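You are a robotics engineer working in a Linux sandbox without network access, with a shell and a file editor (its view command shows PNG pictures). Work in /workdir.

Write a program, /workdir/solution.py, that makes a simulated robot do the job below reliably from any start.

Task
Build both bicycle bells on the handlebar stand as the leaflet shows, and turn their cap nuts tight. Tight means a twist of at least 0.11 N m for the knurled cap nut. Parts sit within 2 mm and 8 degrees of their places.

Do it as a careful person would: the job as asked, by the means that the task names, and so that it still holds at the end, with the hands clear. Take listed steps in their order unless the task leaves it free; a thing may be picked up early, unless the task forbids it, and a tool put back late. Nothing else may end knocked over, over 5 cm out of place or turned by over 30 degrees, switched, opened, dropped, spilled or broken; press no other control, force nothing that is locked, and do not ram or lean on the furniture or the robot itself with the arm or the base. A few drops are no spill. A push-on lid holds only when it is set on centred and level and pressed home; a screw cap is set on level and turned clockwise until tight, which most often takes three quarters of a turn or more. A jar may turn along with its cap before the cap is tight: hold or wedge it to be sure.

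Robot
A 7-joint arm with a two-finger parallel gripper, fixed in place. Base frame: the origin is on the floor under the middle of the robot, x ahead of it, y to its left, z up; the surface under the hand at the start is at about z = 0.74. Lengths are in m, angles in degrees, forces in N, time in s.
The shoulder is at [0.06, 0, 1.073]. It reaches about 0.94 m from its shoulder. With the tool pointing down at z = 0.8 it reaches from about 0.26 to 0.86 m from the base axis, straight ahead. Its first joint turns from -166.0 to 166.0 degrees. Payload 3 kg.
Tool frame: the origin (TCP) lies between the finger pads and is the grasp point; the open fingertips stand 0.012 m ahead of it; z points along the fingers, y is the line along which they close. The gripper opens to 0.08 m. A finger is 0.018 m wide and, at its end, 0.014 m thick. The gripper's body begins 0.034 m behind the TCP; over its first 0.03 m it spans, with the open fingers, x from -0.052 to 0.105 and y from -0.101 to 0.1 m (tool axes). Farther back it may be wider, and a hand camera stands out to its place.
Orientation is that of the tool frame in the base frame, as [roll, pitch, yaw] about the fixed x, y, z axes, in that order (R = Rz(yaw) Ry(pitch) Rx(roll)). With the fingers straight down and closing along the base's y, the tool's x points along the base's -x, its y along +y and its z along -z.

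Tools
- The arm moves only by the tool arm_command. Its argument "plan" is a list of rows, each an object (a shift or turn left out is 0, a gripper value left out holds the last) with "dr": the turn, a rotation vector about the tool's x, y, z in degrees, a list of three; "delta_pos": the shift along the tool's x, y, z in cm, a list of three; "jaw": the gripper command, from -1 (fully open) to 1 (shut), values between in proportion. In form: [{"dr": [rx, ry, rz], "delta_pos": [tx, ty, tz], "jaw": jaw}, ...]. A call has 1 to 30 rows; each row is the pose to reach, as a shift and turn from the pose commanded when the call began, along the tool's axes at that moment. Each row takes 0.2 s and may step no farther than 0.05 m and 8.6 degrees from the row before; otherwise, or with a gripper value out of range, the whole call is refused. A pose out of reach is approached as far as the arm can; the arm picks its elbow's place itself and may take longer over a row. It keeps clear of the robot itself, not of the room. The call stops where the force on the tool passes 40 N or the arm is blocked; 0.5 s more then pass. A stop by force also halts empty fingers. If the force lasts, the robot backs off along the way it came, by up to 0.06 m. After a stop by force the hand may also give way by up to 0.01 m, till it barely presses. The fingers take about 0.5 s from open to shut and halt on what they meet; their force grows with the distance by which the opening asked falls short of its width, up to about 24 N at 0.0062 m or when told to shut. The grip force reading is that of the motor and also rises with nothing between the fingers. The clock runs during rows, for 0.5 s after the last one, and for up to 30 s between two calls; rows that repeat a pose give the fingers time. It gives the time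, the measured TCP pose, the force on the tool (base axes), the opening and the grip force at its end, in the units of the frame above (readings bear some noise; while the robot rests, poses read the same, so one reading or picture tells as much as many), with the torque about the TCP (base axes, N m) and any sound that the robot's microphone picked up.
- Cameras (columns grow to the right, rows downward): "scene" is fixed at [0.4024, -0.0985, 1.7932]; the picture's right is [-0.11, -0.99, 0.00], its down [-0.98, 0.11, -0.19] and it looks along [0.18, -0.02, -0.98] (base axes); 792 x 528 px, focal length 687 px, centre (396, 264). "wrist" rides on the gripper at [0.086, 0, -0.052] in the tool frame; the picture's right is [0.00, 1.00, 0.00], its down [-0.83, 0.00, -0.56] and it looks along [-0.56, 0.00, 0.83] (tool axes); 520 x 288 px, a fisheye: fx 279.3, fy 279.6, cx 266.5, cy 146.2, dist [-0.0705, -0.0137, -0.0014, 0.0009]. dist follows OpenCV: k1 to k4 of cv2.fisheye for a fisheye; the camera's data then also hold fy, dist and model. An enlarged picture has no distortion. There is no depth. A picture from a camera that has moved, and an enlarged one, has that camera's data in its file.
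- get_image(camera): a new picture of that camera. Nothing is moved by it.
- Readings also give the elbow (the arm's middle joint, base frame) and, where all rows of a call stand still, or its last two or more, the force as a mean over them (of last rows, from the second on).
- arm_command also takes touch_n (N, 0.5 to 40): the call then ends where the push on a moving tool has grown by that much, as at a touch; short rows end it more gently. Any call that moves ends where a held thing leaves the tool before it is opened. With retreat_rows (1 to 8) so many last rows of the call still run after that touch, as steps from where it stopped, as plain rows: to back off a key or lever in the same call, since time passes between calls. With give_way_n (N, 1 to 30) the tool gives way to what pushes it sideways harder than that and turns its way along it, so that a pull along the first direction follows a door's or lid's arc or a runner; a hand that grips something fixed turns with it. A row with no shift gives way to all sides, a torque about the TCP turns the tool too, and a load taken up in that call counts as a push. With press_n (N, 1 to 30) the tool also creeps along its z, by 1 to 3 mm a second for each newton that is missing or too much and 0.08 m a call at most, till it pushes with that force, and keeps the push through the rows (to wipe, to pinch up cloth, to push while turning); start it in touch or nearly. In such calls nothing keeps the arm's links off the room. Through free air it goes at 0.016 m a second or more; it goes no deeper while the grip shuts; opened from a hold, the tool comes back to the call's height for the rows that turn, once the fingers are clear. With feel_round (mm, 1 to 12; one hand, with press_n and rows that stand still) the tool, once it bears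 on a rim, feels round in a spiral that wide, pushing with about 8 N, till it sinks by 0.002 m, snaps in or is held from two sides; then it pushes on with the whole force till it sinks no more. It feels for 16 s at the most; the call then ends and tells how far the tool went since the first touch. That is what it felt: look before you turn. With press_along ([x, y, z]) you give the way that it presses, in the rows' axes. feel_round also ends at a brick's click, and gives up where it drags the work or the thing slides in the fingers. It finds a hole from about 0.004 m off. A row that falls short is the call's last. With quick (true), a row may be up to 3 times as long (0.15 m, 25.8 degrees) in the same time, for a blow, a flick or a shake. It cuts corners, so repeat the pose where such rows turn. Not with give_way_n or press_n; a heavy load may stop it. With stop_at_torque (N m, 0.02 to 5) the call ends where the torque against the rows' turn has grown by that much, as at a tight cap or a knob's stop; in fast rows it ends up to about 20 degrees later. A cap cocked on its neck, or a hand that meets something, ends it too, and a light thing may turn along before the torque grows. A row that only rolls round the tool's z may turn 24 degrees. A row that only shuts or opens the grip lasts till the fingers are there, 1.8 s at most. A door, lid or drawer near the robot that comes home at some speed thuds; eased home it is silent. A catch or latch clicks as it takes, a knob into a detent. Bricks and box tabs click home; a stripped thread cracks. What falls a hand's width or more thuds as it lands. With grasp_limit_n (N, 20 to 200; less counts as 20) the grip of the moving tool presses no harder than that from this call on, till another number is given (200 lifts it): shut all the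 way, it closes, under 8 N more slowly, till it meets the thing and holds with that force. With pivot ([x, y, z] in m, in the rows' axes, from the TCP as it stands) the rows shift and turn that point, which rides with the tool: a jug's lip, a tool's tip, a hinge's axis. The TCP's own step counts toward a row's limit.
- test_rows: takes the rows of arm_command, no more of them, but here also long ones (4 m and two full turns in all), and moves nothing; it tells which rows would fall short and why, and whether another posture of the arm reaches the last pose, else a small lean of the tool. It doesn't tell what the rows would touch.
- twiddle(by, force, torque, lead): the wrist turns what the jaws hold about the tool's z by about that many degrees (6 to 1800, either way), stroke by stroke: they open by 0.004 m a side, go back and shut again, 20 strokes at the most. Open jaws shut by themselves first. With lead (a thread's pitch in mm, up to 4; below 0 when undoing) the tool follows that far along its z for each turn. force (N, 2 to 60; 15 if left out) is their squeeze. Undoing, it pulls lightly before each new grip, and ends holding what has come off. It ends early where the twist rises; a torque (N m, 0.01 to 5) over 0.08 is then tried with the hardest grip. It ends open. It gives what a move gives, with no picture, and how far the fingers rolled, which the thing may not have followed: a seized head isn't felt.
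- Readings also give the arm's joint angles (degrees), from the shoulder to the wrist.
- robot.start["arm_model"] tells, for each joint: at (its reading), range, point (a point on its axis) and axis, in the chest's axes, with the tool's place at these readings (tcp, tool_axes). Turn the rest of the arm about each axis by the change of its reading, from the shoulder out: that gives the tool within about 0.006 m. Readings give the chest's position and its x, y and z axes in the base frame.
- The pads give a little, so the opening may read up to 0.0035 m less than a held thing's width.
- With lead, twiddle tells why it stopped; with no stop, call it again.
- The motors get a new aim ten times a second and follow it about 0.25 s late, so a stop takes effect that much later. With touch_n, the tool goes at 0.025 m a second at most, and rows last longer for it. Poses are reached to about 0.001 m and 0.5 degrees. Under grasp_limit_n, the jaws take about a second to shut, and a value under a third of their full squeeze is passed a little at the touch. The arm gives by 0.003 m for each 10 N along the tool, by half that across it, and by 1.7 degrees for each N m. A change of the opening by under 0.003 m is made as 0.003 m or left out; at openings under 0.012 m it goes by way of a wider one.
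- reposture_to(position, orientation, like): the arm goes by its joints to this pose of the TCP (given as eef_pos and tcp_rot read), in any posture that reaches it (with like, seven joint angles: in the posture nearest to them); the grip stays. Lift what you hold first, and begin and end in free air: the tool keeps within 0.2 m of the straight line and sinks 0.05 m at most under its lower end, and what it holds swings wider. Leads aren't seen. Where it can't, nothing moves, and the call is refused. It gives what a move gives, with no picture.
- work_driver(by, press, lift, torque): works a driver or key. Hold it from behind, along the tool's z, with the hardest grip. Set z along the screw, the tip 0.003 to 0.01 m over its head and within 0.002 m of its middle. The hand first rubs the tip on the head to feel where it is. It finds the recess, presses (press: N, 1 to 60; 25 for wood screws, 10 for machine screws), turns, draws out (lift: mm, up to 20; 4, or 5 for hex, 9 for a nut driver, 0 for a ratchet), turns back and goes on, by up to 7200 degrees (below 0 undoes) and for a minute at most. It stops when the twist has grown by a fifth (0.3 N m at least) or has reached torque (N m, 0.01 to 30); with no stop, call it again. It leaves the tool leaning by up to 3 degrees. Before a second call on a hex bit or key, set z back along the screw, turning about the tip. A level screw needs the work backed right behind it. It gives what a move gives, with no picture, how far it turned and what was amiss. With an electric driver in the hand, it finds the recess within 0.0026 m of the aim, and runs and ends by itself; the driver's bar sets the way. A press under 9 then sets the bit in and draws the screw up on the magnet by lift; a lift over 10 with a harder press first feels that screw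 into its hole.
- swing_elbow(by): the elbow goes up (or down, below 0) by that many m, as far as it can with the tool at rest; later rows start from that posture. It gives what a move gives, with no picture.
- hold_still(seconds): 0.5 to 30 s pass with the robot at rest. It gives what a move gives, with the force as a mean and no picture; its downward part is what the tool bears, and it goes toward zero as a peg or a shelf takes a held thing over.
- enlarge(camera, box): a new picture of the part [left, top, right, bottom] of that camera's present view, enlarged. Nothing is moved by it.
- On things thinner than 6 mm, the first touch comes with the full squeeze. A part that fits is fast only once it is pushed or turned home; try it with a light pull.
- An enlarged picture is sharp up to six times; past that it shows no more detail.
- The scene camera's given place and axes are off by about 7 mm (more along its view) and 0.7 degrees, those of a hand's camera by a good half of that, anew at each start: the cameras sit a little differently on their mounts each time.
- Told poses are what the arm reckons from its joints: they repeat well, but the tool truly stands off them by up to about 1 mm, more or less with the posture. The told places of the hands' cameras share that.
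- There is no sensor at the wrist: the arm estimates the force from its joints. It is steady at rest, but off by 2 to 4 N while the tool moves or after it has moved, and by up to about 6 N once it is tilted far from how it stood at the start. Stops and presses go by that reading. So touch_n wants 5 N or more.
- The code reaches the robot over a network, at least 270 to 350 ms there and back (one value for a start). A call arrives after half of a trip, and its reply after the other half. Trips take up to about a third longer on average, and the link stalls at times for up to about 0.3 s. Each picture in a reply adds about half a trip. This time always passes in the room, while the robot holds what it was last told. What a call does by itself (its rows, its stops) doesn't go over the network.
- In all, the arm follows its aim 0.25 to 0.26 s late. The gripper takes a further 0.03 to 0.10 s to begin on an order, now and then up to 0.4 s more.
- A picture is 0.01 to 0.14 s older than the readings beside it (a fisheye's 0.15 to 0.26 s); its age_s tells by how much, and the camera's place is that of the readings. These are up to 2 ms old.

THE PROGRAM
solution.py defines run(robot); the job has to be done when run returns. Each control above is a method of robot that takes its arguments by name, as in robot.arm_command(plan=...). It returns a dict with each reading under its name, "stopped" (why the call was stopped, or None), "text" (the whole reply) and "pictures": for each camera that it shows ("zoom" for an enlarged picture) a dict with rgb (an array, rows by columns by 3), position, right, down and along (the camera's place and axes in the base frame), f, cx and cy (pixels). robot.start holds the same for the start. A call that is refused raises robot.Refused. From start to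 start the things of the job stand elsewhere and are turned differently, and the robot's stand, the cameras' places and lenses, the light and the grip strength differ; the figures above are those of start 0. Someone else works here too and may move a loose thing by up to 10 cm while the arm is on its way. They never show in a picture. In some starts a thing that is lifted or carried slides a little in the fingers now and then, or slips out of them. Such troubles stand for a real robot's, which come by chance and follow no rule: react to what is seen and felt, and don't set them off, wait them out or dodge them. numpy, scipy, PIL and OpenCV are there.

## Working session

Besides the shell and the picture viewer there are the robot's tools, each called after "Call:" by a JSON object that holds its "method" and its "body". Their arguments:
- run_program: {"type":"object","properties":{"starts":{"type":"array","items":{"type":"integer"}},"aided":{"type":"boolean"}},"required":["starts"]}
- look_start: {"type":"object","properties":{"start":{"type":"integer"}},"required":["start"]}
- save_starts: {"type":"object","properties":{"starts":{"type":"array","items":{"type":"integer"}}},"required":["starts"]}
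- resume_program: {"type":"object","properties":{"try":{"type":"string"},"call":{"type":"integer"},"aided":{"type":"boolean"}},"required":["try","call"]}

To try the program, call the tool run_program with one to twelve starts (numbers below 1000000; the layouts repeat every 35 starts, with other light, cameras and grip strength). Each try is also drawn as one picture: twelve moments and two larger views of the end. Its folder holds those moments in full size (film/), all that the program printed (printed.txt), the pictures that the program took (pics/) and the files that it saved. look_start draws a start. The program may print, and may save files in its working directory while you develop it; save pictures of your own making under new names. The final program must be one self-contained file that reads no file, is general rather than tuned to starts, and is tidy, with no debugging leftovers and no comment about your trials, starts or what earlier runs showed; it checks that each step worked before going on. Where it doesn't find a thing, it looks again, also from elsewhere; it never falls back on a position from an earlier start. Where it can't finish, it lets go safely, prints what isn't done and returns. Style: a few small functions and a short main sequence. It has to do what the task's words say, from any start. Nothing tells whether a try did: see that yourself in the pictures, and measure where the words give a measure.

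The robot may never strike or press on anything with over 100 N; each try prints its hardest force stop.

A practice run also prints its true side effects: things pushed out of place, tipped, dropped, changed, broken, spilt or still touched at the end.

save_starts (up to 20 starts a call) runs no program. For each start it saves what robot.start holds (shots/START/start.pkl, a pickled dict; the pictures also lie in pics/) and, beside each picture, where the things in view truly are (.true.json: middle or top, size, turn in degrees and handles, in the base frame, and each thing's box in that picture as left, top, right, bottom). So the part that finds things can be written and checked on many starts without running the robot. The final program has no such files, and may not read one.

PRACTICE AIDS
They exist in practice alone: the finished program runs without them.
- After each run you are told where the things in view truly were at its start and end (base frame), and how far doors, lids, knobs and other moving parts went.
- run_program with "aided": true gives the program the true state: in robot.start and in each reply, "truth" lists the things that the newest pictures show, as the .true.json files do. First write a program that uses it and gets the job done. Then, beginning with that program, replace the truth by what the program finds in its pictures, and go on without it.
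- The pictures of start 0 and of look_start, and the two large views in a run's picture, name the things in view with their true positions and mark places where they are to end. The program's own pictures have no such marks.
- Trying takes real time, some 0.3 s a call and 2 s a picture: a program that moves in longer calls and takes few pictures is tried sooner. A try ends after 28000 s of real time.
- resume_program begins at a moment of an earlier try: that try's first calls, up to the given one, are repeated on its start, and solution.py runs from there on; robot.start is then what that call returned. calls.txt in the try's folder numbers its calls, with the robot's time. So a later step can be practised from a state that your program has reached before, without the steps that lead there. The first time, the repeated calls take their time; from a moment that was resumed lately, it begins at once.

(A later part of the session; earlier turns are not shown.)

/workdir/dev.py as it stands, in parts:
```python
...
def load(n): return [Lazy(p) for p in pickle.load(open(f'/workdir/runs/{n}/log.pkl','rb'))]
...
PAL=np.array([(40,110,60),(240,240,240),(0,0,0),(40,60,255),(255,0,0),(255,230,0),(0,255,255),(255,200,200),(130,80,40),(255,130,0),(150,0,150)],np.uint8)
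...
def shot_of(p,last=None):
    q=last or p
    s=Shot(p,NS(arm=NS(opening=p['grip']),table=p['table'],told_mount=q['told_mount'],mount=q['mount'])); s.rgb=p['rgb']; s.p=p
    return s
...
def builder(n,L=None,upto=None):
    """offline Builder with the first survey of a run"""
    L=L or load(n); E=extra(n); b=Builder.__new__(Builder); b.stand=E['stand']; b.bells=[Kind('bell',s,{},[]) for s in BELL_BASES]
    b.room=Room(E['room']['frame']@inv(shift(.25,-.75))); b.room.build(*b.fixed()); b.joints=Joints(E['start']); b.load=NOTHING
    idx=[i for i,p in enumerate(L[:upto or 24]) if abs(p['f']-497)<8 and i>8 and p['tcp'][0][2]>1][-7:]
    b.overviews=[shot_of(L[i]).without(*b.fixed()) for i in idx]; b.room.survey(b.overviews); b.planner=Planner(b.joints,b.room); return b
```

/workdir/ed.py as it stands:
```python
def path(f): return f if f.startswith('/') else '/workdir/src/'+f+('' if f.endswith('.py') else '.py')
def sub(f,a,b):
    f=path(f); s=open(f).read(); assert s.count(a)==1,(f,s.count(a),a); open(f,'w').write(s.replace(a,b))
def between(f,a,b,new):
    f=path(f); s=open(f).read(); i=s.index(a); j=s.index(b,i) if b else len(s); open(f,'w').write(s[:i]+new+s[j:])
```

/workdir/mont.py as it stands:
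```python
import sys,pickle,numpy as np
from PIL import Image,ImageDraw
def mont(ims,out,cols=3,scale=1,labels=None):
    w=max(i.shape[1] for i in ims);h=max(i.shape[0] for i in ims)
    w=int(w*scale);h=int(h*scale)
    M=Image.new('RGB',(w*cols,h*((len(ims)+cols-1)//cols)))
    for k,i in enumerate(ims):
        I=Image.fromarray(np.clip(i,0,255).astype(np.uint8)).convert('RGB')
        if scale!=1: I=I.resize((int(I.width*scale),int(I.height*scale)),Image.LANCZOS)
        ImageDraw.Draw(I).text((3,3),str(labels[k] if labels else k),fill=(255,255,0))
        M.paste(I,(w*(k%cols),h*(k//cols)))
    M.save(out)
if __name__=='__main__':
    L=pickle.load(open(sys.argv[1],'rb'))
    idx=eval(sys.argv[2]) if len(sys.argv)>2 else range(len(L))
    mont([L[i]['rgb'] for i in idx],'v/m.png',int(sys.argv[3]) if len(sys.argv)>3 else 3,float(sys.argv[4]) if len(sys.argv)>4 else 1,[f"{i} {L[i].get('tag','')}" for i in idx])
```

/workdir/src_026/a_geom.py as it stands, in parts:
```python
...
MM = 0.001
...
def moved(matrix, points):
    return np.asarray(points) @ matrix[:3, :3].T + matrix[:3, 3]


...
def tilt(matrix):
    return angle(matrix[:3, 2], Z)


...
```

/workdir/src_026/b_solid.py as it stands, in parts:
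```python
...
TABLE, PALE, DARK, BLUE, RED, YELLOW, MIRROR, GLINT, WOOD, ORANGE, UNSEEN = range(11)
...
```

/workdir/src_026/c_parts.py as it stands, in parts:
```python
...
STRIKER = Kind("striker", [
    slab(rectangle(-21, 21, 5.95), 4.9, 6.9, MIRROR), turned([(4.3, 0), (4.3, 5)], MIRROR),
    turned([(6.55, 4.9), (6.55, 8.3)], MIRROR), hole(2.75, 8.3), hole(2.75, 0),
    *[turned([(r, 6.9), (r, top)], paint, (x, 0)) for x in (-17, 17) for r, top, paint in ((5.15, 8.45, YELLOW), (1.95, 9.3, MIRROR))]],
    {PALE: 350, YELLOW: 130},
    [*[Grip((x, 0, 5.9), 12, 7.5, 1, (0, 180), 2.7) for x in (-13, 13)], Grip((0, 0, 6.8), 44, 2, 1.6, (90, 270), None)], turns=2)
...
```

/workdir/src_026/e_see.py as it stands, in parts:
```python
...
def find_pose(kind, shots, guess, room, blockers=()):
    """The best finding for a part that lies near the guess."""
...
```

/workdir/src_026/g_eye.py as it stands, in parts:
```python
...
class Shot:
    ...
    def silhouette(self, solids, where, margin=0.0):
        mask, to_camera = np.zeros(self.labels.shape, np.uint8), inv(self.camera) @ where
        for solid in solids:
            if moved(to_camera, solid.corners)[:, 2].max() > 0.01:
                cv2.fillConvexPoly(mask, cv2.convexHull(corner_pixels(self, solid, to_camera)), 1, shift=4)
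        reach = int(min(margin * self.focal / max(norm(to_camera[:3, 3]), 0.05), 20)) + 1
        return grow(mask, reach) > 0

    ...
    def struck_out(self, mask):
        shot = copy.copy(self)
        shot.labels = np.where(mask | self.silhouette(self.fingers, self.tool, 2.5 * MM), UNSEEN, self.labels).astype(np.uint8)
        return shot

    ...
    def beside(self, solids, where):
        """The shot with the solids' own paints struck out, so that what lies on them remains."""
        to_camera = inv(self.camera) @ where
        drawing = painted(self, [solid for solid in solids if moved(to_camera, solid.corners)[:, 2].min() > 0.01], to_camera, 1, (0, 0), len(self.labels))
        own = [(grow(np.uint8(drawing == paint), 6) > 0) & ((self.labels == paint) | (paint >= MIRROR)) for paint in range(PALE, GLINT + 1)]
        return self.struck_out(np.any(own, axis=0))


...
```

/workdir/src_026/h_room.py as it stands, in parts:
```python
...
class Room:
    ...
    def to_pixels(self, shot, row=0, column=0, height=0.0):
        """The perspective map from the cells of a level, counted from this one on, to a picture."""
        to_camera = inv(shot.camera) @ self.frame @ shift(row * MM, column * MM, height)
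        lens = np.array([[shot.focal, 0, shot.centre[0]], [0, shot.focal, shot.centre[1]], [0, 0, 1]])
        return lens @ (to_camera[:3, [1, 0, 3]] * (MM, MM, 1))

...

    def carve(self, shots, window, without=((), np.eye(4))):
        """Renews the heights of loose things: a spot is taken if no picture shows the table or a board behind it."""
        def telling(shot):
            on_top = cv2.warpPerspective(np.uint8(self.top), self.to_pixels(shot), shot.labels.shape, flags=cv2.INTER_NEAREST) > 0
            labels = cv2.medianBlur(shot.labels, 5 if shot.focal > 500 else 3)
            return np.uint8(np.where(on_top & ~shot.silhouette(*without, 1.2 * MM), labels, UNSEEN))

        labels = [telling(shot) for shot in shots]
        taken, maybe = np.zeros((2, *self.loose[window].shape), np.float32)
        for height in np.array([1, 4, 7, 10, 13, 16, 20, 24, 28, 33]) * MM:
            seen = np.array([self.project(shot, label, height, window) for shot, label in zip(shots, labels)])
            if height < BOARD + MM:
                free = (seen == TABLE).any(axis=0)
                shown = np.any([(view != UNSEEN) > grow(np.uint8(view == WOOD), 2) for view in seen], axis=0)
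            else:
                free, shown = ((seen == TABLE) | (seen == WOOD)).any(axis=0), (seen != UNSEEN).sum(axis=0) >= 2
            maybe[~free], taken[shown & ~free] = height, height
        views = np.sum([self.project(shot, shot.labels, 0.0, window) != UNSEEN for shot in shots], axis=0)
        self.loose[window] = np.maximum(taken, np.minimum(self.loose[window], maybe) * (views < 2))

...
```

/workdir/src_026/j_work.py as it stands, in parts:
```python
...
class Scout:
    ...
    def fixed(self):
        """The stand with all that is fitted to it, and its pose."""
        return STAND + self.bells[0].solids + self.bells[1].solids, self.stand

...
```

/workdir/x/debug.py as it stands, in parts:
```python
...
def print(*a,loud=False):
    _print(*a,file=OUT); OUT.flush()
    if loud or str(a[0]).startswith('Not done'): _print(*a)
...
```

```bash
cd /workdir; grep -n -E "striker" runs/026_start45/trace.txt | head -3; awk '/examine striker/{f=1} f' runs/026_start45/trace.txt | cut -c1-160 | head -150
```

```text
92: 559 #78 examine striker [0.559 0.592 0.75 ] share 0.64 agree 0.86 tilt 178 [0.562 0.594 0.743] R 3.4
97: 589 #81 examine striker [0.562 0.594 0.743] share 0.16 agree 0.39 tilt 59 [0.6   0.617 0.783] R 0.8
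98: 600 #83 examine striker [0.6   0.617 0.783] share 0.12 agree 0.31 tilt 148 [0.634 0.661 0.756] R 0.9
 559 #78 examine striker [0.559 0.592 0.75 ] share 0.64 agree 0.86 tilt 178 [0.562 0.594 0.743] R 3.4
 559 #78  grasp cost 29.7 own 4.3 False w 44 lean 24 pitch 157 rough
 570 #79  pre-grasp share 0.67 agree 0.88 [ 0.7 -0.7  0. ]
 574 #79  down miss [0.2 0.3 2.4] F [-1.1 -2.6  1. ]
 576 #79  gripped 0.0 F [-0.7 -2.5  0.3]
 589 #81 examine striker [0.562 0.594 0.743] share 0.16 agree 0.39 tilt 59 [0.6   0.617 0.783] R 0.8
 600 #83 examine striker [0.6   0.617 0.783] share 0.12 agree 0.31 tilt 148 [0.634 0.661 0.756] R 0.9
 619 #85 examine striker [0.634 0.661 0.756] share 0.13 agree 0.22 tilt 146 [0.633 0.664 0.756] R 0.7
 641 #87 examine striker [0.559 0.592 0.75 ] share 0.15 agree -0.25 tilt 45 [0.578 0.612 0.8  ] R 0.1
 652 #89 examine striker [0.349 0.468 0.75 ] share 0.56 agree 0.82 tilt 1 [0.349 0.469 0.745] R 3.7
 652 #89  grasp cost 2.2 own 1.9 True w 12 lean 4 pitch 4 [ 0. -0. 11.]
 665 #90  pre-grasp share 0.77 agree 0.88 [ 0.3 -0.3  0. ]
 668 #90  down miss [-0.  -0.9 -0.9] F [0.4 0.2 0.8]
 670 #90  gripped 10.6 F [0.4 0.3 0.9]
 672 #91  in hand share 0.67 [-0.   0.   0.6] [0.5 0.  0.2]
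 672 #91  seating cost 0.4
 681 #92  in hand share 0.73 [ 0.1  0.  -0.1] [-0.1  0.2  0. ]
 681 #93  bell share 0.62 [-0.3  0.2 -0.1]
 689 #93  insert miss [-0.   0.3  0.7] F [-0.6 -0.8  4.4] False
 689 #93   off [0.3 0.1 0.7]
 689 #94  in hand share 0.77 [ 0.  0. -0.] [-0.5 -0.  -0. ]
 689 #94   off [0.4 0.  0.6]
 694 #95  bell share 0.62 [ 0.1 -0.  -0.2]
 694 #95  seated share 0.78 [-0.1 -0.1  0.3] [-0.8  0.2 -0. ]
 714 #97 examine striker [0.559 0.592 0.75 ] share 0.13 agree 0.10 tilt 110 [0.616 0.607 0.748] R 0.6
 732 #99 examine striker [0.89  0.147 0.75 ] share 0.16 agree 0.08 tilt 101 [0.888 0.144 0.75 ] R 0.8
 751 #101 examine striker [0.869 0.25  0.75 ] share 0.12 agree 0.08 tilt 72 [0.862 0.247 0.757] R 0.7
 793 #110 examine striker [0.621 0.615 0.75 ] share 0.12 agree 0.22 tilt 162 [0.641 0.629 0.761] R 0.8
 814 #112 examine striker [0.89  0.147 0.75 ] share 0.17 agree 0.07 tilt 101 [0.888 0.145 0.75 ] R 0.8
 832 #114 examine striker [0.869 0.25  0.75 ] share 0.13 agree 0.12 tilt 115 [0.862 0.246 0.758] R 0.8
 852 #116 examine striker [0.567 0.697 0.75 ] share 0.15 agree 0.07 tilt 55 [0.572 0.702 0.749] R 0.7
 899 #125 examine striker [0.623 0.616 0.75 ] share 0.23 agree 0.00 tilt 5 [0.641 0.642 0.744] R 1.0
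 924 #127 examine striker [0.834 0.459 0.75 ] share 0.23 agree 0.06 tilt 140 [0.845 0.478 0.754] R 1.2
 943 #129 examine striker [0.531 0.737 0.75 ] share 0.20 agree 0.31 tilt 146 [0.54  0.747 0.758] R 1.0
 961 #131 examine striker [0.54  0.747 0.758] share 0.05 agree 0.24 tilt 164 [0.552 0.74  0.758] R 0.5
 996 #140 examine striker [0.176 0.305 0.75 ] share 0.02 agree 0.34 tilt 171 [0.164 0.281 0.74 ] R 0.2
1007 #142 examine striker [0.526 0.736 0.75 ] share 0.15 agree 0.07 tilt 146 [0.556 0.743 0.751] R 0.7
1025 #144 examine striker [0.627 0.227 0.759] share 0.00 agree 0.25 tilt 141 [0.544 0.29  0.68 ] R 0.2
1045 #146 examine striker [0.57  0.242 0.759] share 0.00 agree 0.43 tilt 177 [0.616 0.225 0.738] R 0.4
1068 #148 examine striker [0.641 0.278 0.759] share 0.17 agree 0.47 tilt 172 [0.606 0.265 0.76 ] R 1.1
1093 #150 examine striker [0.606 0.265 0.76 ] share 0.17 agree 0.04 tilt 90 [0.607 0.24  0.758] R 0.7
1116 #152 examine striker [0.584 0.294 0.759] share 0.18 agree 0.15 tilt 108 [0.6   0.265 0.778] R 0.7
1135 #154 examine striker [0.656 0.33  0.759] share 0.07 agree 0.37 tilt 36 [0.64  0.367 0.773] R 0.7
1155 #156 examine striker [0.598 0.346 0.759] share 0.14 agree 0.42 tilt 101 [0.624 0.365 0.785] R 1.0
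1169 #158 examine striker [0.624 0.365 0.785] share 0.19 agree 0.24 tilt 159 [0.64  0.396 0.795] R 1.0
1191 #160 examine striker [0.67  0.381 0.759] share 0.34 agree 0.27 tilt 35 [0.634 0.404 0.771] R 1.3
1207 #162 examine striker [0.634 0.404 0.771] share 0.12 agree 0.42 tilt 34 [0.647 0.405 0.786] R 0.9
1223 #164 examine striker [0.647 0.405 0.786] share 0.11 agree 0.09 tilt 22 [0.63  0.392 0.778] R 0.3
1241 #166 examine striker [0.612 0.397 0.759] share 0.15 agree 0.44 tilt 55 [0.646 0.406 0.783] R 0.9
1263 #168 examine striker [0.646 0.406 0.783] share 0.25 agree 0.20 tilt 43 [0.646 0.403 0.784] R 0.8
1276 #170 examine striker [0.605 0.259 0.817] share 0.08 agree 0.01 tilt 26 [0.599 0.239 0.814] R 0.7
1287 #172 examine striker [0.634 0.365 0.817] share 0.00 agree 0.04 tilt 76 [0.646 0.407 0.783] R 1.5
Not done: striker of the right bell, spacer of the left bell, spacer of the right bell, red dome of the left bell, brass dome of the right bell, cap nut of the 
end t=1293 cpu 226 shots 173
```

```bash
cd /workdir && cat odd.py; python odd.py 026 | cut -c1-170 | grep -v "^$" | head -120
```

```text
"""odd.py RUN [starts]: anomalies in traces"""
import sys,re,glob,numpy as np
def vec(l,k=0): return np.array(re.findall(r'\[(.*?)\]',l)[k].split(),float)
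def num(l,w): return float(re.search(w+r' (-?[\d.]+|inf)',l).group(1))
for f in sorted(glob.glob('runs/%s_start*/trace.txt'%sys.argv[1]),key=lambda f:int(f.split('start')[1].split('/')[0])):
    s=f.split('start')[1].split('/')[0]
    if sys.argv[2:] and s not in sys.argv[2:]: continue
    L=open(f).read().split('\n'); kind=''; out=[]; tw=''
    for l in L:
        bad=False
        if 'examine' in l: kind=l.split('examine')[1].split('[')[0].strip(); bad=num(l,'R')<2.4 and (num(l,'R')>1.2 or num(l,'agree')>.2)
        elif 'pre-grasp' in l: bad=num(l,'share')+.3*num(l,'agree')<.52 or np.linalg.norm(vec(l))>2
        elif 'down miss' in l and 'set down' not in l: bad=np.linalg.norm(vec(l))>1.8
        elif 'in hand' in l: bad=num(l,'share')<.38 or np.linalg.norm(vec(l))>3.5
        elif 'bell share' in l: bad=num(l,'share')<.38 or np.linalg.norm(vec(l))>1.5
        elif 'seated' in l: bad=num(l,'share')<.38 or np.linalg.norm(vec(l))>1.1 or np.linalg.norm(vec(l,1)[:2])>4 or (kind in('thumb lever','striker') and abs(vec(l,1)[2])>3)
        elif 'felt miss' in l: bad=vec(l)[2]>2.2
        elif 'seating cost' in l: bad=num(l,'cost')>8
        elif 'twiddle' in l:
            w=l.split('twiddle')[1].split(); tw+=' %s%s'%(w[2],'R' if 'rose' in l else '')+('|' if w[0]=='200' else '')
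        elif 'calibration' in l: v=vec(l.replace(',','')); bad=v.max()<.5 or v.min()>.4
        elif 'NOT DOWN' in l or 'NO WAY' in l or 'REFUSED' in l or 'Not done' in l or 'Error' in l: bad=True
        elif 'STOP' in l: bad=not any(w in l for w in('sank and bears','twist at the wrist','held thing left','number of'))
        if bad: out.append('   '+re.sub(r' +',' ',l)[:150]+(' <'+kind if 'examine' not in l else ''))
    print('s'+s,'picks',sum('gripped' in l for l in L),'drops',sum('held thing left' in l for l in L),'nuts',tw,[l for l in L if l.startswith('end')]); print('\n'.join(out)) if out else None
s35 picks 15 drops 0 nuts  400.0 990.0 770.0R 200.0| 400.0 1160.0 616.0R 200.0| ['end t=1526 cpu 175 shots 179']
    583 #79 pre-grasp share 0.02 agree -0.70 [ 0.2 -0. 0.1] <spacer
    790 #112 examine spacer [ 0.765 -0.187 0.749] share 0.02 agree 0.33 tilt 31 [ 0.742 -0.175 0.759] R 0.9
s36 picks 17 drops 1 nuts  400.0 1170.0 590.0R 200.0| 400.0 1160.0 616.0R 200.0| ['end t=1380 cpu 156 shots 138']
    REFUSED it found no way there; nothing moved [ 47.5 39.8 -1.5 92.4 38.4 35.8 101. ] [ 23. 15. 0. 132. 108. 28. -137.] <thumb lever
    289 #37 in hand share 0.06 [-0.2 0.2 0.8] [-1.7 2.1 -1.5] <thumb lever
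s38 picks 17 drops 0 nuts  400.0 1180.0 616.0R 95.0R| 400.0 990.0 841.0R 200.0| ['end t=1499 cpu 178 shots 156']
    396 #55 down miss [-2. -0. 14.2] F [-0.3 1.5 -0.9] <striker
    734 #94 pre-grasp share 0.02 agree -0.70 [ 0. -0. -0.] <spacer
    772 #100 examine spacer [ 0.707 -0.13 0.749] share 0.00 agree -0.13 tilt 89 [ 0.674 -0.164 0.65 ] R 1.5
   1051 #139 seated share 0.55 [ 0.2 -0.5 -0.1] [-3.5 -2. 0.9] <brass dome
s39 picks 18 drops 2 nuts  400.0 1180.0 590.0R 200.0| 400.0 1160.0 616.0R 200.0| ['end t=1386 cpu 158 shots 162']
    791 #123 pre-grasp share 0.25 agree 0.87 [-0.5 -0.1 0.2] <brass dome
s40 picks 16 drops 1 nuts  400.0 990.0 750.0R 200.0| 400.0 990.0 831.0 17.0R 200.0| ['end t=1620 cpu 167 shots 187']
    466 #66 felt miss [-1.3 2.7 13.8] F [-0.2 -0.4 -0.7] <striker
    466 #67 NOT DOWN <striker
    618 #89 pre-grasp share 0.01 agree -0.70 [-0. -0.1 0. ] <spacer
    938 #135 examine spacer [0.541 0.032 0.75 ] share 0.06 agree 0.79 tilt 35 [0.574 0.041 0.778] R 0.8
s43 picks 15 drops 2 nuts  400.0 980.0 904.0R 200.0| 400.0 1000.0 770.0R 200.0| ['end t=1343 cpu 146 shots 139']
    391 #61 examine striker [ 0.472 -0.056 0.75 ] share 0.03 agree 0.37 tilt 157 [ 0.443 -0.078 0.775] R 0.3
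    472 #71 examine striker [ 0.472 -0.056 0.75 ] share 0.02 agree 0.23 tilt 147 [ 0.483 -0.082 0.705] R 0.1
    484 #73 examine striker [0.006 0.406 0.75 ] share 0.01 agree 0.22 tilt 161 [-0.026 0.386 0.76 ] R 0.3
s45 picks 9 drops 2 nuts  ['end t=1293 cpu 226 shots 173']
    574 #79 down miss [0.2 0.3 2.4] F [-1.1 -2.6 1. ] <striker
    589 #81 examine striker [0.562 0.594 0.743] share 0.16 agree 0.39 tilt 59 [0.6 0.617 0.783] R 0.8
    600 #83 examine striker [0.6 0.617 0.783] share 0.12 agree 0.31 tilt 148 [0.634 0.661 0.756] R 0.9
    619 #85 examine striker [0.634 0.661 0.756] share 0.13 agree 0.22 tilt 146 [0.633 0.664 0.756] R 0.7
    793 #110 examine striker [0.621 0.615 0.75 ] share 0.12 agree 0.22 tilt 162 [0.641 0.629 0.761] R 0.8
    943 #129 examine striker [0.531 0.737 0.75 ] share 0.20 agree 0.31 tilt 146 [0.54 0.747 0.758] R 1.0
    961 #131 examine striker [0.54 0.747 0.758] share 0.05 agree 0.24 tilt 164 [0.552 0.74 0.758] R 0.5
    996 #140 examine striker [0.176 0.305 0.75 ] share 0.02 agree 0.34 tilt 171 [0.164 0.281 0.74 ] R 0.2
   1025 #144 examine striker [0.627 0.227 0.759] share 0.00 agree 0.25 tilt 141 [0.544 0.29 0.68 ] R 0.2
   1045 #146 examine striker [0.57 0.242 0.759] share 0.00 agree 0.43 tilt 177 [0.616 0.225 0.738] R 0.4
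   1068 #148 examine striker [0.641 0.278 0.759] share 0.17 agree 0.47 tilt 172 [0.606 0.265 0.76 ] R 1.1
   1135 #154 examine striker [0.656 0.33 0.759] share 0.07 agree 0.37 tilt 36 [0.64 0.367 0.773] R 0.7
   1155 #156 examine striker [0.598 0.346 0.759] share 0.14 agree 0.42 tilt 101 [0.624 0.365 0.785] R 1.0
   1169 #158 examine striker [0.624 0.365 0.785] share 0.19 agree 0.24 tilt 159 [0.64 0.396 0.795] R 1.0
   1191 #160 examine striker [0.67 0.381 0.759] share 0.34 agree 0.27 tilt 35 [0.634 0.404 0.771] R 1.3
   1207 #162 examine striker [0.634 0.404 0.771] share 0.12 agree 0.42 tilt 34 [0.647 0.405 0.786] R 0.9
   1241 #166 examine striker [0.612 0.397 0.759] share 0.15 agree 0.44 tilt 55 [0.646 0.406 0.783] R 0.9
   1287 #172 examine striker [0.634 0.365 0.817] share 0.00 agree 0.04 tilt 76 [0.646 0.407 0.783] R 1.5
   Not done: striker of the right bell, spacer of the left bell, spacer of the right bell, red dome of the left bell, brass dome of the right bell, cap n <striker
s53 picks 17 drops 2 nuts  400.0 980.0 796.0R 200.0| 400.0 970.0 812.0R 93.0R| ['end t=1381 cpu 158 shots 167']
    205 #35 pre-grasp share 0.02 agree -0.70 [-0.1 -0. -0.1] <gear
    644 #116 in hand share 0.81 [ 3.1 0.4 -2. ] [ 0. -2.6 0. ] <spacer
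    REFUSED it found no way there; nothing moved [ 3.7 68.5 25.7 58.4 -40.7 15.6 -169.1] [ 18. 53. 0. 65. 15. 110. 16.] <brass dome
s56 picks 17 drops 0 nuts  400.0 1150.0 720.0R 141.0R| 400.0 990.0 795.0R 200.0| ['end t=1384 cpu 149 shots 137']
    169 #28 in hand share 0.07 [-0.5 -0.5 -0.2] [1.5 0.1 1.7] <thumb lever
s60 picks 16 drops 0 nuts  400.0 1170.0 590.0R 200.0| 400.0 1170.0 616.0R 200.0| ['end t=1343 cpu 153 shots 133']
    REFUSED it found no way there; nothing moved [ 25.5 24.9 2. 128.2 97.9 37. 36.8] [ 36. 24. 0. 127. 131. 23. -150.] <striker
s63 picks 16 drops 0 nuts  400.0 990.0 900.0 90.0R 200.0| 400.0 790.0 900.0 53.0R 200.0| ['end t=1396 cpu 147 shots 144']
    202 #32 examine thumb lever [0.744 0.377 0.749] share 0.02 agree 0.22 tilt 172 [0.725 0.347 0.828] R 0.1
    303 #47 seating cost 10.0 <thumb lever
    708 #107 seated share 0.43 [-0.3 -0.4 1.2] [-1. 0.5 -0.4] <red dome
s96 picks 14 drops 0 nuts  400.0 1170.0 786.0 2.0R 200.0| 400.0 1160.0 590.0R 200.0| ['end t=1169 cpu 127 shots 123']
    918 #110 examine cap nut [0.891 0.204 0.75 ] share 0.16 agree 0.71 tilt 88 [0.865 0.243 0.755] R 1.4
```

```bash
cd /workdir && export OMP_NUM_THREADS=1 OPENBLAS_NUM_THREADS=1; cat v1.py v2.py; sed -n 60,92p runs/026_start45/trace.txt | cut -c1-150; python v2.py 026_start45:77,78,79,80,81,82,83,96,97,109,110,124,125
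```

```text
from dev import *
def pair(L,i,size=360):
    s=shot_of(L[i]); f=L[i]['fits'][-1]; k=KINDS[f[0]]; T=inv(f[4])@f[2]
    u=pixels(s,moved(T,k.corners)); c=(u.min(0)+u.max(0))/2; h=int((u.max(0)-u.min(0)).max()/2+25)
    cut=lambda im,kk=1: cv2.resize(cv2.getRectSubPix(np.ascontiguousarray(im),(2*h*kk,2*h*kk),tuple(map(float,(c+.5)*kk-.5))),(size,size),interpolation=cv2.INTER_AREA if kk>1 else cv2.INTER_CUBIC)
    return [cut(s.rgb),cut(overlay(s,[(k.solids,T,[(s.fingers,inv(f[2])@s.tool)])],2),2),cut(PAL[s.labels])]
if __name__=='__main__':
    ims=[];names=[]
    for a in sys.argv[1:]:
        n,idx=a.split(':'); L=load(n)
        for i in idx.split(','): ims+=pair(L,int(i),300); names+=[f'{n[-3:]} {i}','','']
    mont(ims,'v/m.png',6,1,names)
from dev import *
ims=[];names=[]
for a in sys.argv[1:]:
    n,idx=a.split(':'); L=load(n)
    for i in idx.split(','): ims.append(cv2.resize(L[int(i)]['rgb'],(400,400),interpolation=cv2.INTER_AREA)); names.append(f'{n[9:]} {i}')
mont(ims,'v/m.png',4,1,names)
 368 #55  grasp cost 0.9 own 0.7 True w 20 lean 0 pitch 0 [ 0. -0. 10.]
 376 #56  pre-grasp share 0.63 agree 0.83 [-0.2  0.1 -0.1]
 380 #56  down miss [ 0.3 -0.3 -0.2] F [-0.3 -0.9  0.5]
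 382 #56  gripped 18.2 F [-0.3 -1.   0.5]
 385 #57  in hand share 0.53 [ 0.1 -0.  -0. ] [-0.2 -1.2  0.8]
 385 #57  seating cost 0.2
  STOP t=390 the held thing left the tool; the commanded pose is now the measured one
  NOTE t=390 heard: thud
 432 #66 examine gear [0.541 0.348 0.75 ] share 0.48 agree 0.82 tilt 180 [0.542 0.349 0.744] R 4.0
 432 #66  grasp cost 25.7 own 4.9 False w 22 lean 48 pitch 132 rough
 444 #67  pre-grasp share 0.62 agree 0.83 [ 0.8 -0.3 -0.1]
 448 #67  down miss [-0.2  0.4  0.4] F [ 0.  -2.8 -0.6]
 449 #67  gripped 17.8 F [-0.7 -1.3  0.8]
 452 #68  in hand share 0.54 [-0.3 -0.   0.4] [-0.7 -2.6 -0.1]
 468 #68  set down miss [-0.1  0.   0.5] tilt 93
 486 #70 examine gear [0.623 0.119 0.751] share 0.49 agree 0.83 tilt 33 [0.614 0.11  0.745] R 3.7
 486 #70  grasp cost 3.9 own 3.6 True w 20 lean 29 pitch 4 [-7. -0. 11.]
 495 #71  pre-grasp share 0.46 agree 0.83 [ 0.4  0.  -0.1]
 499 #71  down miss [-0.1 -0.1  0.6] F [-0.9 -1.4 -0.4]
 501 #71  gripped 17.8 F [-0.6 -1.3 -0.8]
 503 #72  in hand share 0.53 [-0.   0.1  0.2] [-1.3  0.2 -0.6]
 503 #72  seating cost 0.3
 514 #73  in hand share 0.54 [0. 0. 0.] [ 0.  -0.1 -0. ]
 514 #74  bell share 0.71 [-0.1 -0.3  0.1]
 519 #74  insert miss [0.2 0.  3.1] F [-0.1 -0.3 -0.9] True
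 519 #74   off [ 0.  -0.2  3.1]
  STOP t=529 stopped in row 3: it sank and bears again, or is held from two sides; the commanded pose is now the measured one
 529 #74  felt miss [-0.2 -0.2  0.2] F [ 0.1 -0.4 -0.6]
 529 #75  in hand share 0.56 [ 0.  -0.  -0.1] [ 0.1 -0.3  0.3]
 529 #75   off [-0.3  0.2  0.2]
 533 #76  bell share 0.73 [-0.4 -0.   0.1]
 533 #76  seated share 0.60 [ 0.2 -0.   0.3] [ 0.3  0.1 12.4]
 559 #78 examine striker [0.559 0.592 0.75 ] share 0.64 agree 0.86 tilt 178 [0.562 0.594 0.743] R 3.4
```

View /workdir/v/m.png

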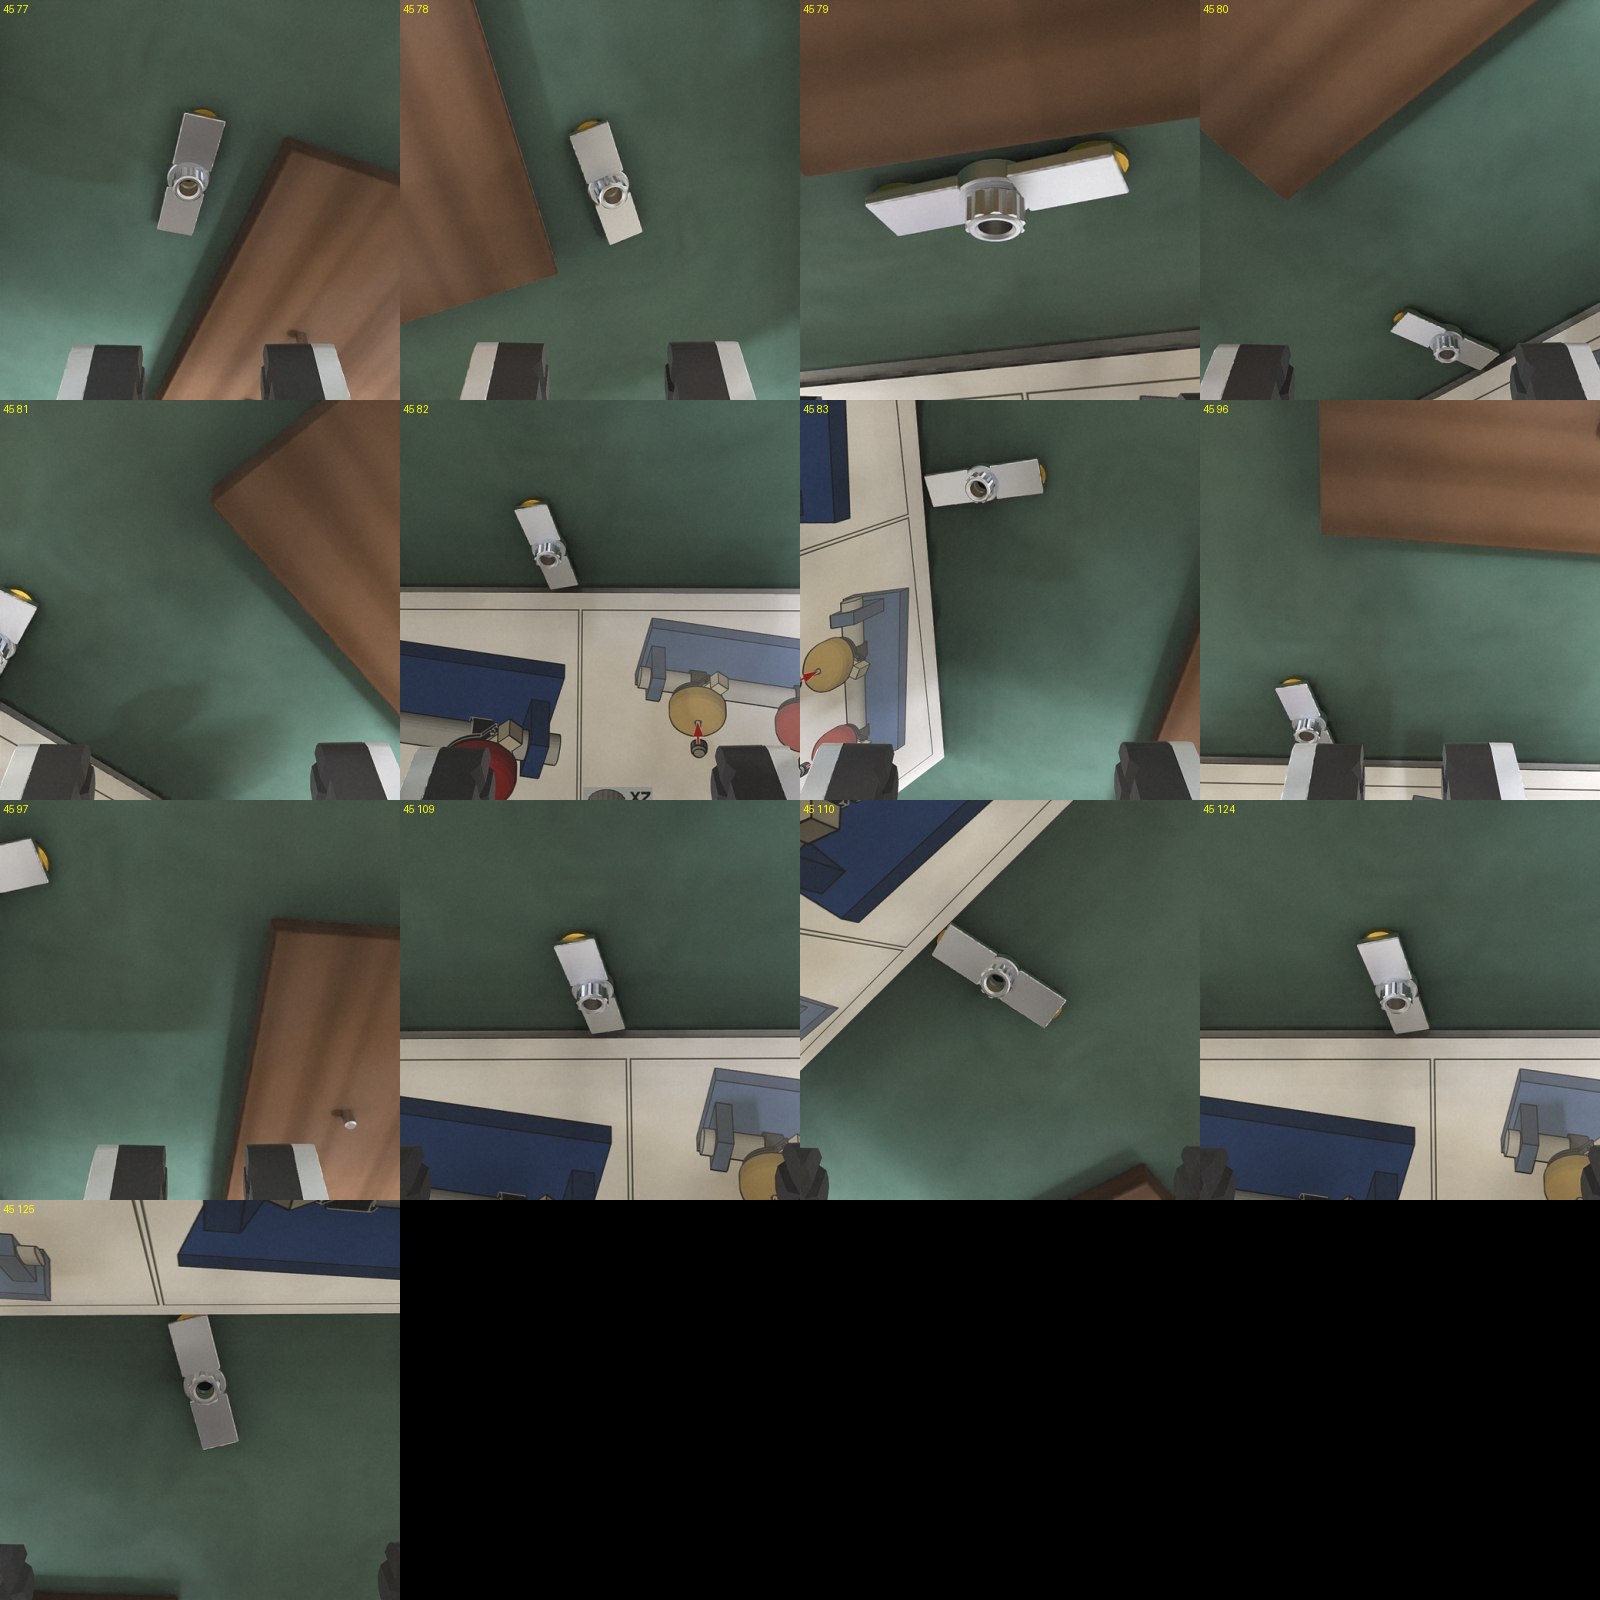

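```bash
cd /workdir && cat dev.py svcache.py bench.py | cut -c1-220
```

```text
import glob,pickle,sys,time
def say(*a): print(*a[1:])
for f in sorted(glob.glob('/workdir/src/[a-z]_*.py')): exec(compile(open(f).read(),f,'exec'))
from mont import mont
class OShot:
    def __init__(s,p,mount=np.eye(4)):
        s.rgb=p['rgb']; s.smooth=cv2.GaussianBlur(np.float32(p['rgb']),(0,0),.8); s.focal=p['f']; s.centre=np.array([p['cx'],p['cy']])-.5
        U,_,V=np.linalg.svd(np.array([p['right'],p['down'],p['along']]).T)
        s.told=pose(p['position'],U@V); s.camera=s.told@mount; s.tool=pose(p['tcp'][0],p['tcp'][1]); s.p=p; s.opening=p['grip']
def overlay(shot,items,k=1,crop=None):
    im=cv2.resize(np.ascontiguousarray(shot.rgb),None,fx=k,fy=k,interpolation=cv2.INTER_CUBIC)
    allp=[]
    for solids,T,bl in items:
        P,_=visible_edges(solids,T,bl); u=(pixels(shot,moved(T,P))+.5)*k-.5; allp.append(u)
        for q in u: cv2.circle(im,(int(q[0]*16),int(q[1]*16)),12,(255,0,255),-1,cv2.LINE_AA,4)
    if crop:
        u=np.concatenate(allp); c=((u.min(0)+u.max(0))/2); h=int((u.max(0)-u.min(0)).max()/2+12*k)
        im=cv2.resize(cv2.getRectSubPix(im,(2*h,2*h),tuple(map(float,c))),(crop,crop),interpolation=cv2.INTER_AREA)
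    return im
class Lazy(dict):
    def __missing__(s,k):
        if k=='rgb': return cv2.imdecode(s['jpg'],1)
        raise KeyError(k)
def load(n): return [Lazy(p) for p in pickle.load(open(f'/workdir/runs/{n}/log.pkl','rb'))]
np.set_printoptions(precision=3,suppress=True,linewidth=160)
def dress(s,table):
    s.fingers=fingers(s.opening); s.labels=paint_labels(s.smooth,table)
    for f in s.fingers: cv2.fillConvexPoly(s.labels,outline(s,f,inv(s.camera)@s.tool),UNSEEN,shift=4)
    return s
PAL=np.array([(40,110,60),(240,240,240),(0,0,0),(40,60,255),(255,0,0),(255,230,0),(0,255,255),(255,200,200),(130,80,40),(255,130,0),(150,0,150)],np.uint8)
KN={'thumb lever':LEVER,'bell gear':GEAR,'bell striker':STRIKER,'bell spacer':SPACER,'red bell dome':DOMES[0],'brass bell dome':DOMES[1],'knurled cap nut':NUT}
WHOLE_STAND=Kind('stand',STAND+BELL_BASES[0]+BELL_BASES[1],{BLUE:0},[],turns=1)
KINDS={k.name:k for k in (LEVER,GEAR,STRIKER,SPACER,DOMES[0],DOMES[1],NUT,WHOLE_STAND)}
KINDS['bell']=Kind('bell',BELL_BASES[0]+BELL_BASES[1],{},[])
class NS:
    def __init__(s,**k): s.__dict__.update(k)
def shot_of(p,last=None):
    q=last or p
    s=Shot(p,NS(arm=NS(opening=p['grip']),table=p['table'],told_mount=q['told_mount'],mount=q['mount'])); s.rgb=p['rgb']; s.p=p
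    return s
def extra(n): return pickle.load(open(f'/workdir/runs/{n}/extra.pkl','rb'))
def hcol(h):
    return cv2.applyColorMap(np.uint8(np.clip(np.sqrt(np.maximum(h,0)/.1),0,1)*255),cv2.COLORMAP_TURBO)[::-1,::-1,::-1]
def show(L,idx,out='v/m.png',cols=5,size=320,crop=True):
    ims=[]
    for i in idx:
        s=shot_of(L[i]); it=[(KINDS[f[0]].solids,inv(f[4])@f[2],[(s.fingers,inv(f[2])@s.tool)]) for f in L[i]['fits']]
        ims.append(overlay(s,it,2,size) if it and crop else cv2.resize(overlay(s,it,2),(size,size),interpolation=cv2.INTER_AREA))
    mont(ims,out,cols,1,[f"{i} t{L[i]['t']:.0f} "+' '.join('%.2f'%f[3] for f in L[i]['fits']) for i in idx])
def builder(n,L=None,upto=None):
    """offline Builder with the first survey of a run"""
    L=L or load(n); E=extra(n); b=Builder.__new__(Builder); b.stand=E['stand']; b.bells=[Kind('bell',s,{},[]) for s in BELL_BASES]
    b.room=Room(E['room']['frame']@inv(shift(.25,-.75))); b.room.build(*b.fixed()); b.joints=Joints(E['start']); b.load=NOTHING
    idx=[i for i,p in enumerate(L[:upto or 24]) if abs(p['f']-497)<8 and i>8 and p['tcp'][0][2]>1][-7:]
    b.overviews=[shot_of(L[i]).without(*b.fixed()) for i in idx]; b.room.survey(b.overviews); b.planner=Planner(b.joints,b.room); return b
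"""caches all surveys of runs with the parts that were loose then"""
from dev import *
import re,os,multiprocessing as mp
JOBS=[(k,s) for pair in [[LEVER]*2,[GEAR]*2,[STRIKER]*2,[SPACER]*2,DOMES,[NUT]*2] for s,k in enumerate(pair)]
def one(n):
    if not os.path.exists(f'runs/{n}/extra.pkl'): return
    E=extra(n)
    if not E['room']: return
    L=load(n); T=open(f'runs/{n}/trace.txt').read().split('\n'); job=0; ev=[]; done=[]
    for l in T:
        if ' examine ' in l: p=np.array(re.findall(r'\[(.*?)\]',l)[-1].split(),float); i=int(l.split('#')[1].split()[0])
        if 'grasp cost' in l: ev.append((i,job,p))
        if 'seated share' in l and float(l.split('share')[1].split()[0])>.33: job+=1; done.append(int(l.split('#')[1].split()[0]))
    if n=='017_start61': ev=[e for e in ev if e[0]<50]+[(999,3,np.array([.646,.629,.744]))]
    idx=[i for i,p in enumerate(L) if abs(p['f']-497)<12 and i>8 and p['tcp'][0][2]>1]
    for g in [idx[k:k+7] for k in range(0,len(idx)-6,7)]:
        if g[-1]-g[0]!=6: print(n,'odd',g); continue
        cnt=sum(d<g[0] for d in done); bells=[list(s) for s in BELL_BASES]
        for k,s in JOBS[:cnt]:
            seat=raised(BELLS[s]@SEATS[k][0],-THREAD*(k is NUT)); bells[s]=bells[s]+placed(k.solids,seat)
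        loose={}
        for i,j,p in ev:
            if i>g[-1]: loose.setdefault(j,p)
        pickle.dump(dict(shots=[dict(L[i],fits=0) for i in g],stand=E['stand'],frame=E['room']['frame'],start=E['start'],count=cnt,loose=loose),open(f'sv/{n}_{g[0]:03d}.pkl','wb'))
if __name__=='__main__':
    with mp.Pool(2) as p: p.map(one,sorted(os.path.basename(d) for d in glob.glob('runs/'+sys.argv[1]+'_start*')))
"""bench.py OUT [kind filter] : runs find_pose on all logged examine pairs"""
from dev import *
import re,os,multiprocessing as mp
def cases(runs,flt):
    out=[]
    for r in runs:
        f=f'runs/{r}/trace.txt'
        if not os.path.exists(f): continue
        for l in open(f):
            m=re.match(r'\s*\d+ #(\d+) examine ([a-z ]+) \[(.*?)\] share (\S+) agree (\S+) tilt (\d+) \[(.*?)\]',l)
            if m and re.search(flt,m[2]): out.append((r,int(m[1]),m[2],np.array(m[3].split(),float),float(m[4]),float(m[5]),int(m[6]),np.array(m[7].split(),float)))
    return out
C={}
def prep(c):
    r,i=c[:2]
    if r not in C: C.clear(); C[r]=load(r),extra(r)
    L,E=C[r]; fixed=(WHOLE_STAND.solids,E['stand'])
    room=Room(E['room']['frame']@inv(shift(.25,-.75))); room.build(*fixed)
    near=[fixed] if room.built[room.window(c[3],50)].any() else []
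    return [shot_of(L[j]).beside(*fixed) for j in (i-1,i)],near,room
def one(c):
    shots,near,room=prep(c); t=time.process_time(); k=KINDS[c[2]]
    rating,where,share,agree=find_pose(k,shots,c[3],room,near)
    return c,where,share,agree,(moved(where,k.corners)[:,2].min()-room.foot[2])/MM,time.process_time()-t,rating
if __name__=='__main__':
    runs=sorted(os.path.basename(d) for d in glob.glob('runs/0*') if int(os.path.basename(d)[:3])>=14 or '012' in d)
    if len(sys.argv)>3: runs=[r for r in runs if re.search(sys.argv[3],r)]
    cs=cases(runs,sys.argv[2] if len(sys.argv)>2 else '.')
    with mp.Pool(2) as p: R=p.map(one,cs,4)
    pickle.dump(R,open(sys.argv[1],'wb'))
    for c,where,share,agree,gap,t,rating in R:
        k=KINDS[c[2]]; d=norm(moved(where,k.middle)-c[7])/MM
        if max(c[4],share)>.2: print(f'{c[0][1:3]}s{c[0][9:]:2} {c[1]:3} {c[2][-7:]:7} old {c[4]:.2f} {c[5]:5.2f} {c[6]:3} | new {rating:.1f} {share:.2f} {agree:5.2f} {tilt(where):3.0f} gap {gap:4.1f} d {d:.0f}'+(' *' if
    print('mean time',np.mean([r[-2] for r in R]))
```

```bash
cd /workdir && export OMP_NUM_THREADS=1 OPENBLAS_NUM_THREADS=1; python - <<'E'
from ed import *
sub('h_room','''    def carve(self, shots, window, without=((), np.eye(4))):
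        """Renews the heights of loose things: a spot is taken if no picture shows the table or a board behind it."""
        def telling(shot):
            on_top = cv2.warpPerspective(np.uint8(self.top), self.to_pixels(shot), shot.labels.shape, flags=cv2.INTER_NEAREST) > 0
            labels = cv2.medianBlur(shot.labels, 5 if shot.focal > 500 else 3)
            return np.uint8(np.where(on_top & ~shot.silhouette(*without, 1.2 * MM), labels, UNSEEN))
''','''    def beyond(self, shot, height=0.0):
        """The pixels whose rays pass that level outside the table top, such as those of the leaflet."""
        return cv2.warpPerspective(np.uint8(self.top), self.to_pixels(shot, height=height), shot.labels.shape, flags=cv2.INTER_NEAREST) == 0

    def carve(self, shots, window, without=((), np.eye(4))):
        """Renews the heights of loose things: a spot is taken if no picture shows the table or a board behind it."""
        def telling(shot):
            labels = cv2.medianBlur(shot.labels, 5 if shot.focal > 500 else 3)
            return np.uint8(np.where(self.beyond(shot) | shot.silhouette(*without, 1.2 * MM), UNSEEN, labels))
''')
E
cat > t12.py <<'E'
from dev import *
n='026_start45'; L=load(n); b=builder(n,L); ims=[]
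for i,g in ((81,(.562,.594,.743)),(83,(.6,.617,.783)),(97,(.559,.592,.75)),(110,(.621,.615,.75)),(125,(.623,.616,.75))):
    g=np.array(g)
    for mode in (0,1):
        shots=[shot_of(L[j]).beside(*b.fixed()) for j in (i-1,i)]
        shots=[s.struck_out(b.room.beyond(s)&(b.room.beyond(s,g[2]-b.room.foot[2]) if mode else True)) for s in shots]
        f=find_pose(STRIKER,shots,g,b.room); print(i,mode,'R %.1f share %.2f agree %.2f tilt %.0f'%(f.rating,f.share,f.agreement,tilt(f.where)),moved(f.where,STRIKER.middle))
    ims+=[cv2.resize(PAL[s.labels],(300,300)) for s in shots]
mont(ims,'v/m.png',5,1,['']*len(ims))
E
python t12.py
```

```text
81 0 R 0.4 share 0.14 agree -0.00 tilt 148 [0.597 0.62  0.776]
81 1 R 0.9 share 0.22 agree 0.25 tilt 42 [0.593 0.62  0.777]
83 0 R 2.8 share 0.45 agree 0.87 tilt 178 [0.626 0.617 0.744]
83 1 R 1.3 share 0.25 agree 0.35 tilt 153 [0.632 0.651 0.756]
97 0 R 0.7 share 0.12 agree 0.14 tilt 120 [0.617 0.606 0.748]
97 1 R 0.7 share 0.12 agree 0.14 tilt 120 [0.617 0.606 0.748]
110 0 R 2.9 share 0.49 agree 0.85 tilt 179 [0.626 0.617 0.744]
110 1 R 2.9 share 0.49 agree 0.82 tilt 179 [0.626 0.617 0.744]
125 0 R 2.9 share 0.49 agree 0.82 tilt 177 [0.626 0.617 0.745]
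125 1 R 2.8 share 0.49 agree 0.76 tilt 177 [0.626 0.617 0.745]
```

View /workdir/v/m.png

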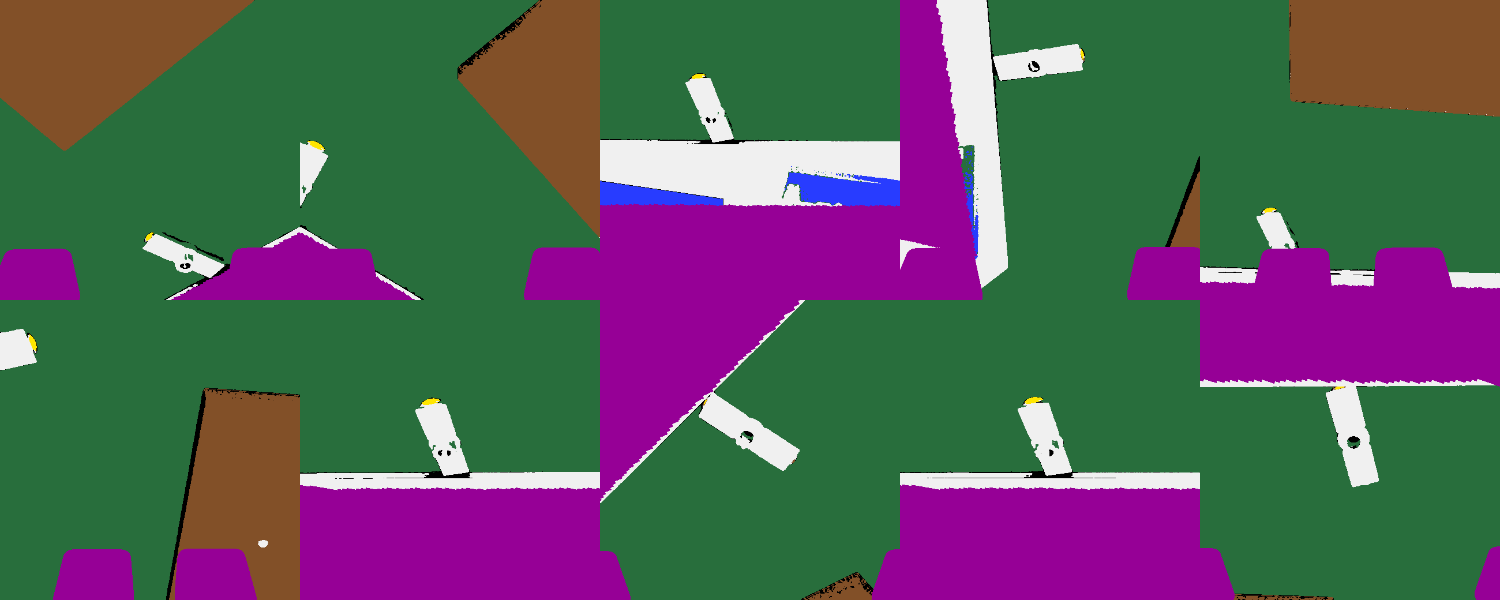

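```bash
cd /workdir && grep -n "beyond" src/*.py | cut -c1-140; sed -n '/def examine/,/def guesses/p' src/j_work.py
```

```text
src/h_room.py:50:    def beyond(self, shot, height=0.0):
src/h_room.py:58:            return np.uint8(np.where(self.beyond(shot) | shot.silhouette(*without, 1.2 * MM), UNSEEN, labels))
src/h_room.py:74:        """Renews all maps from wide pictures. Cloth counts as a low mound, and all beyond the table top as a slope."""
    def examine(self, kind, guess):
        """Looks closely for a part near the guess. Returns its pose, or None."""
        for _ in range(3):
            shots = [self.eye.take(guess, kind.size + 0.07)
                     for view in self.planner.viewpoints(guess, kind.size, self.eye.mount, self.arm.tool) if self.go(view)]
            if len(shots) < 2:
                return None
            near = [self.fixed()] if self.room.built[self.room.window(guess, 50)].any() else []
            found = find_pose(kind, [shot.beside(*self.fixed()) for shot in shots], guess, self.room, near)
            middle = moved(found.where, kind.middle)
            say(self, "examine", kind.name, guess, "share %.2f agree %.2f tilt %.0f" % (found.share, found.agreement, tilt(found.where)), middle, "R %.1f" % found.rating)  #D
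            if found.agreement < 0.25 or found.share < 0.1 or abs(middle - guess).max() > 0.07:
                return None
            if norm(middle - guess) < (0.025 if found.rating > RECOGNISED else 0.008):
                break
            guess = middle
        if found.rating < RECOGNISED + 0.5 * (self.room.built[self.room.cells(middle)] > 0):
            return None
        self.room.carve([shot.without(*self.fixed()) for shot in shots], self.room.window(guess, 75), (kind.solids, found.where))
        self.room.refresh()
        return found.where

    def guesses(self, kind, hints):
```

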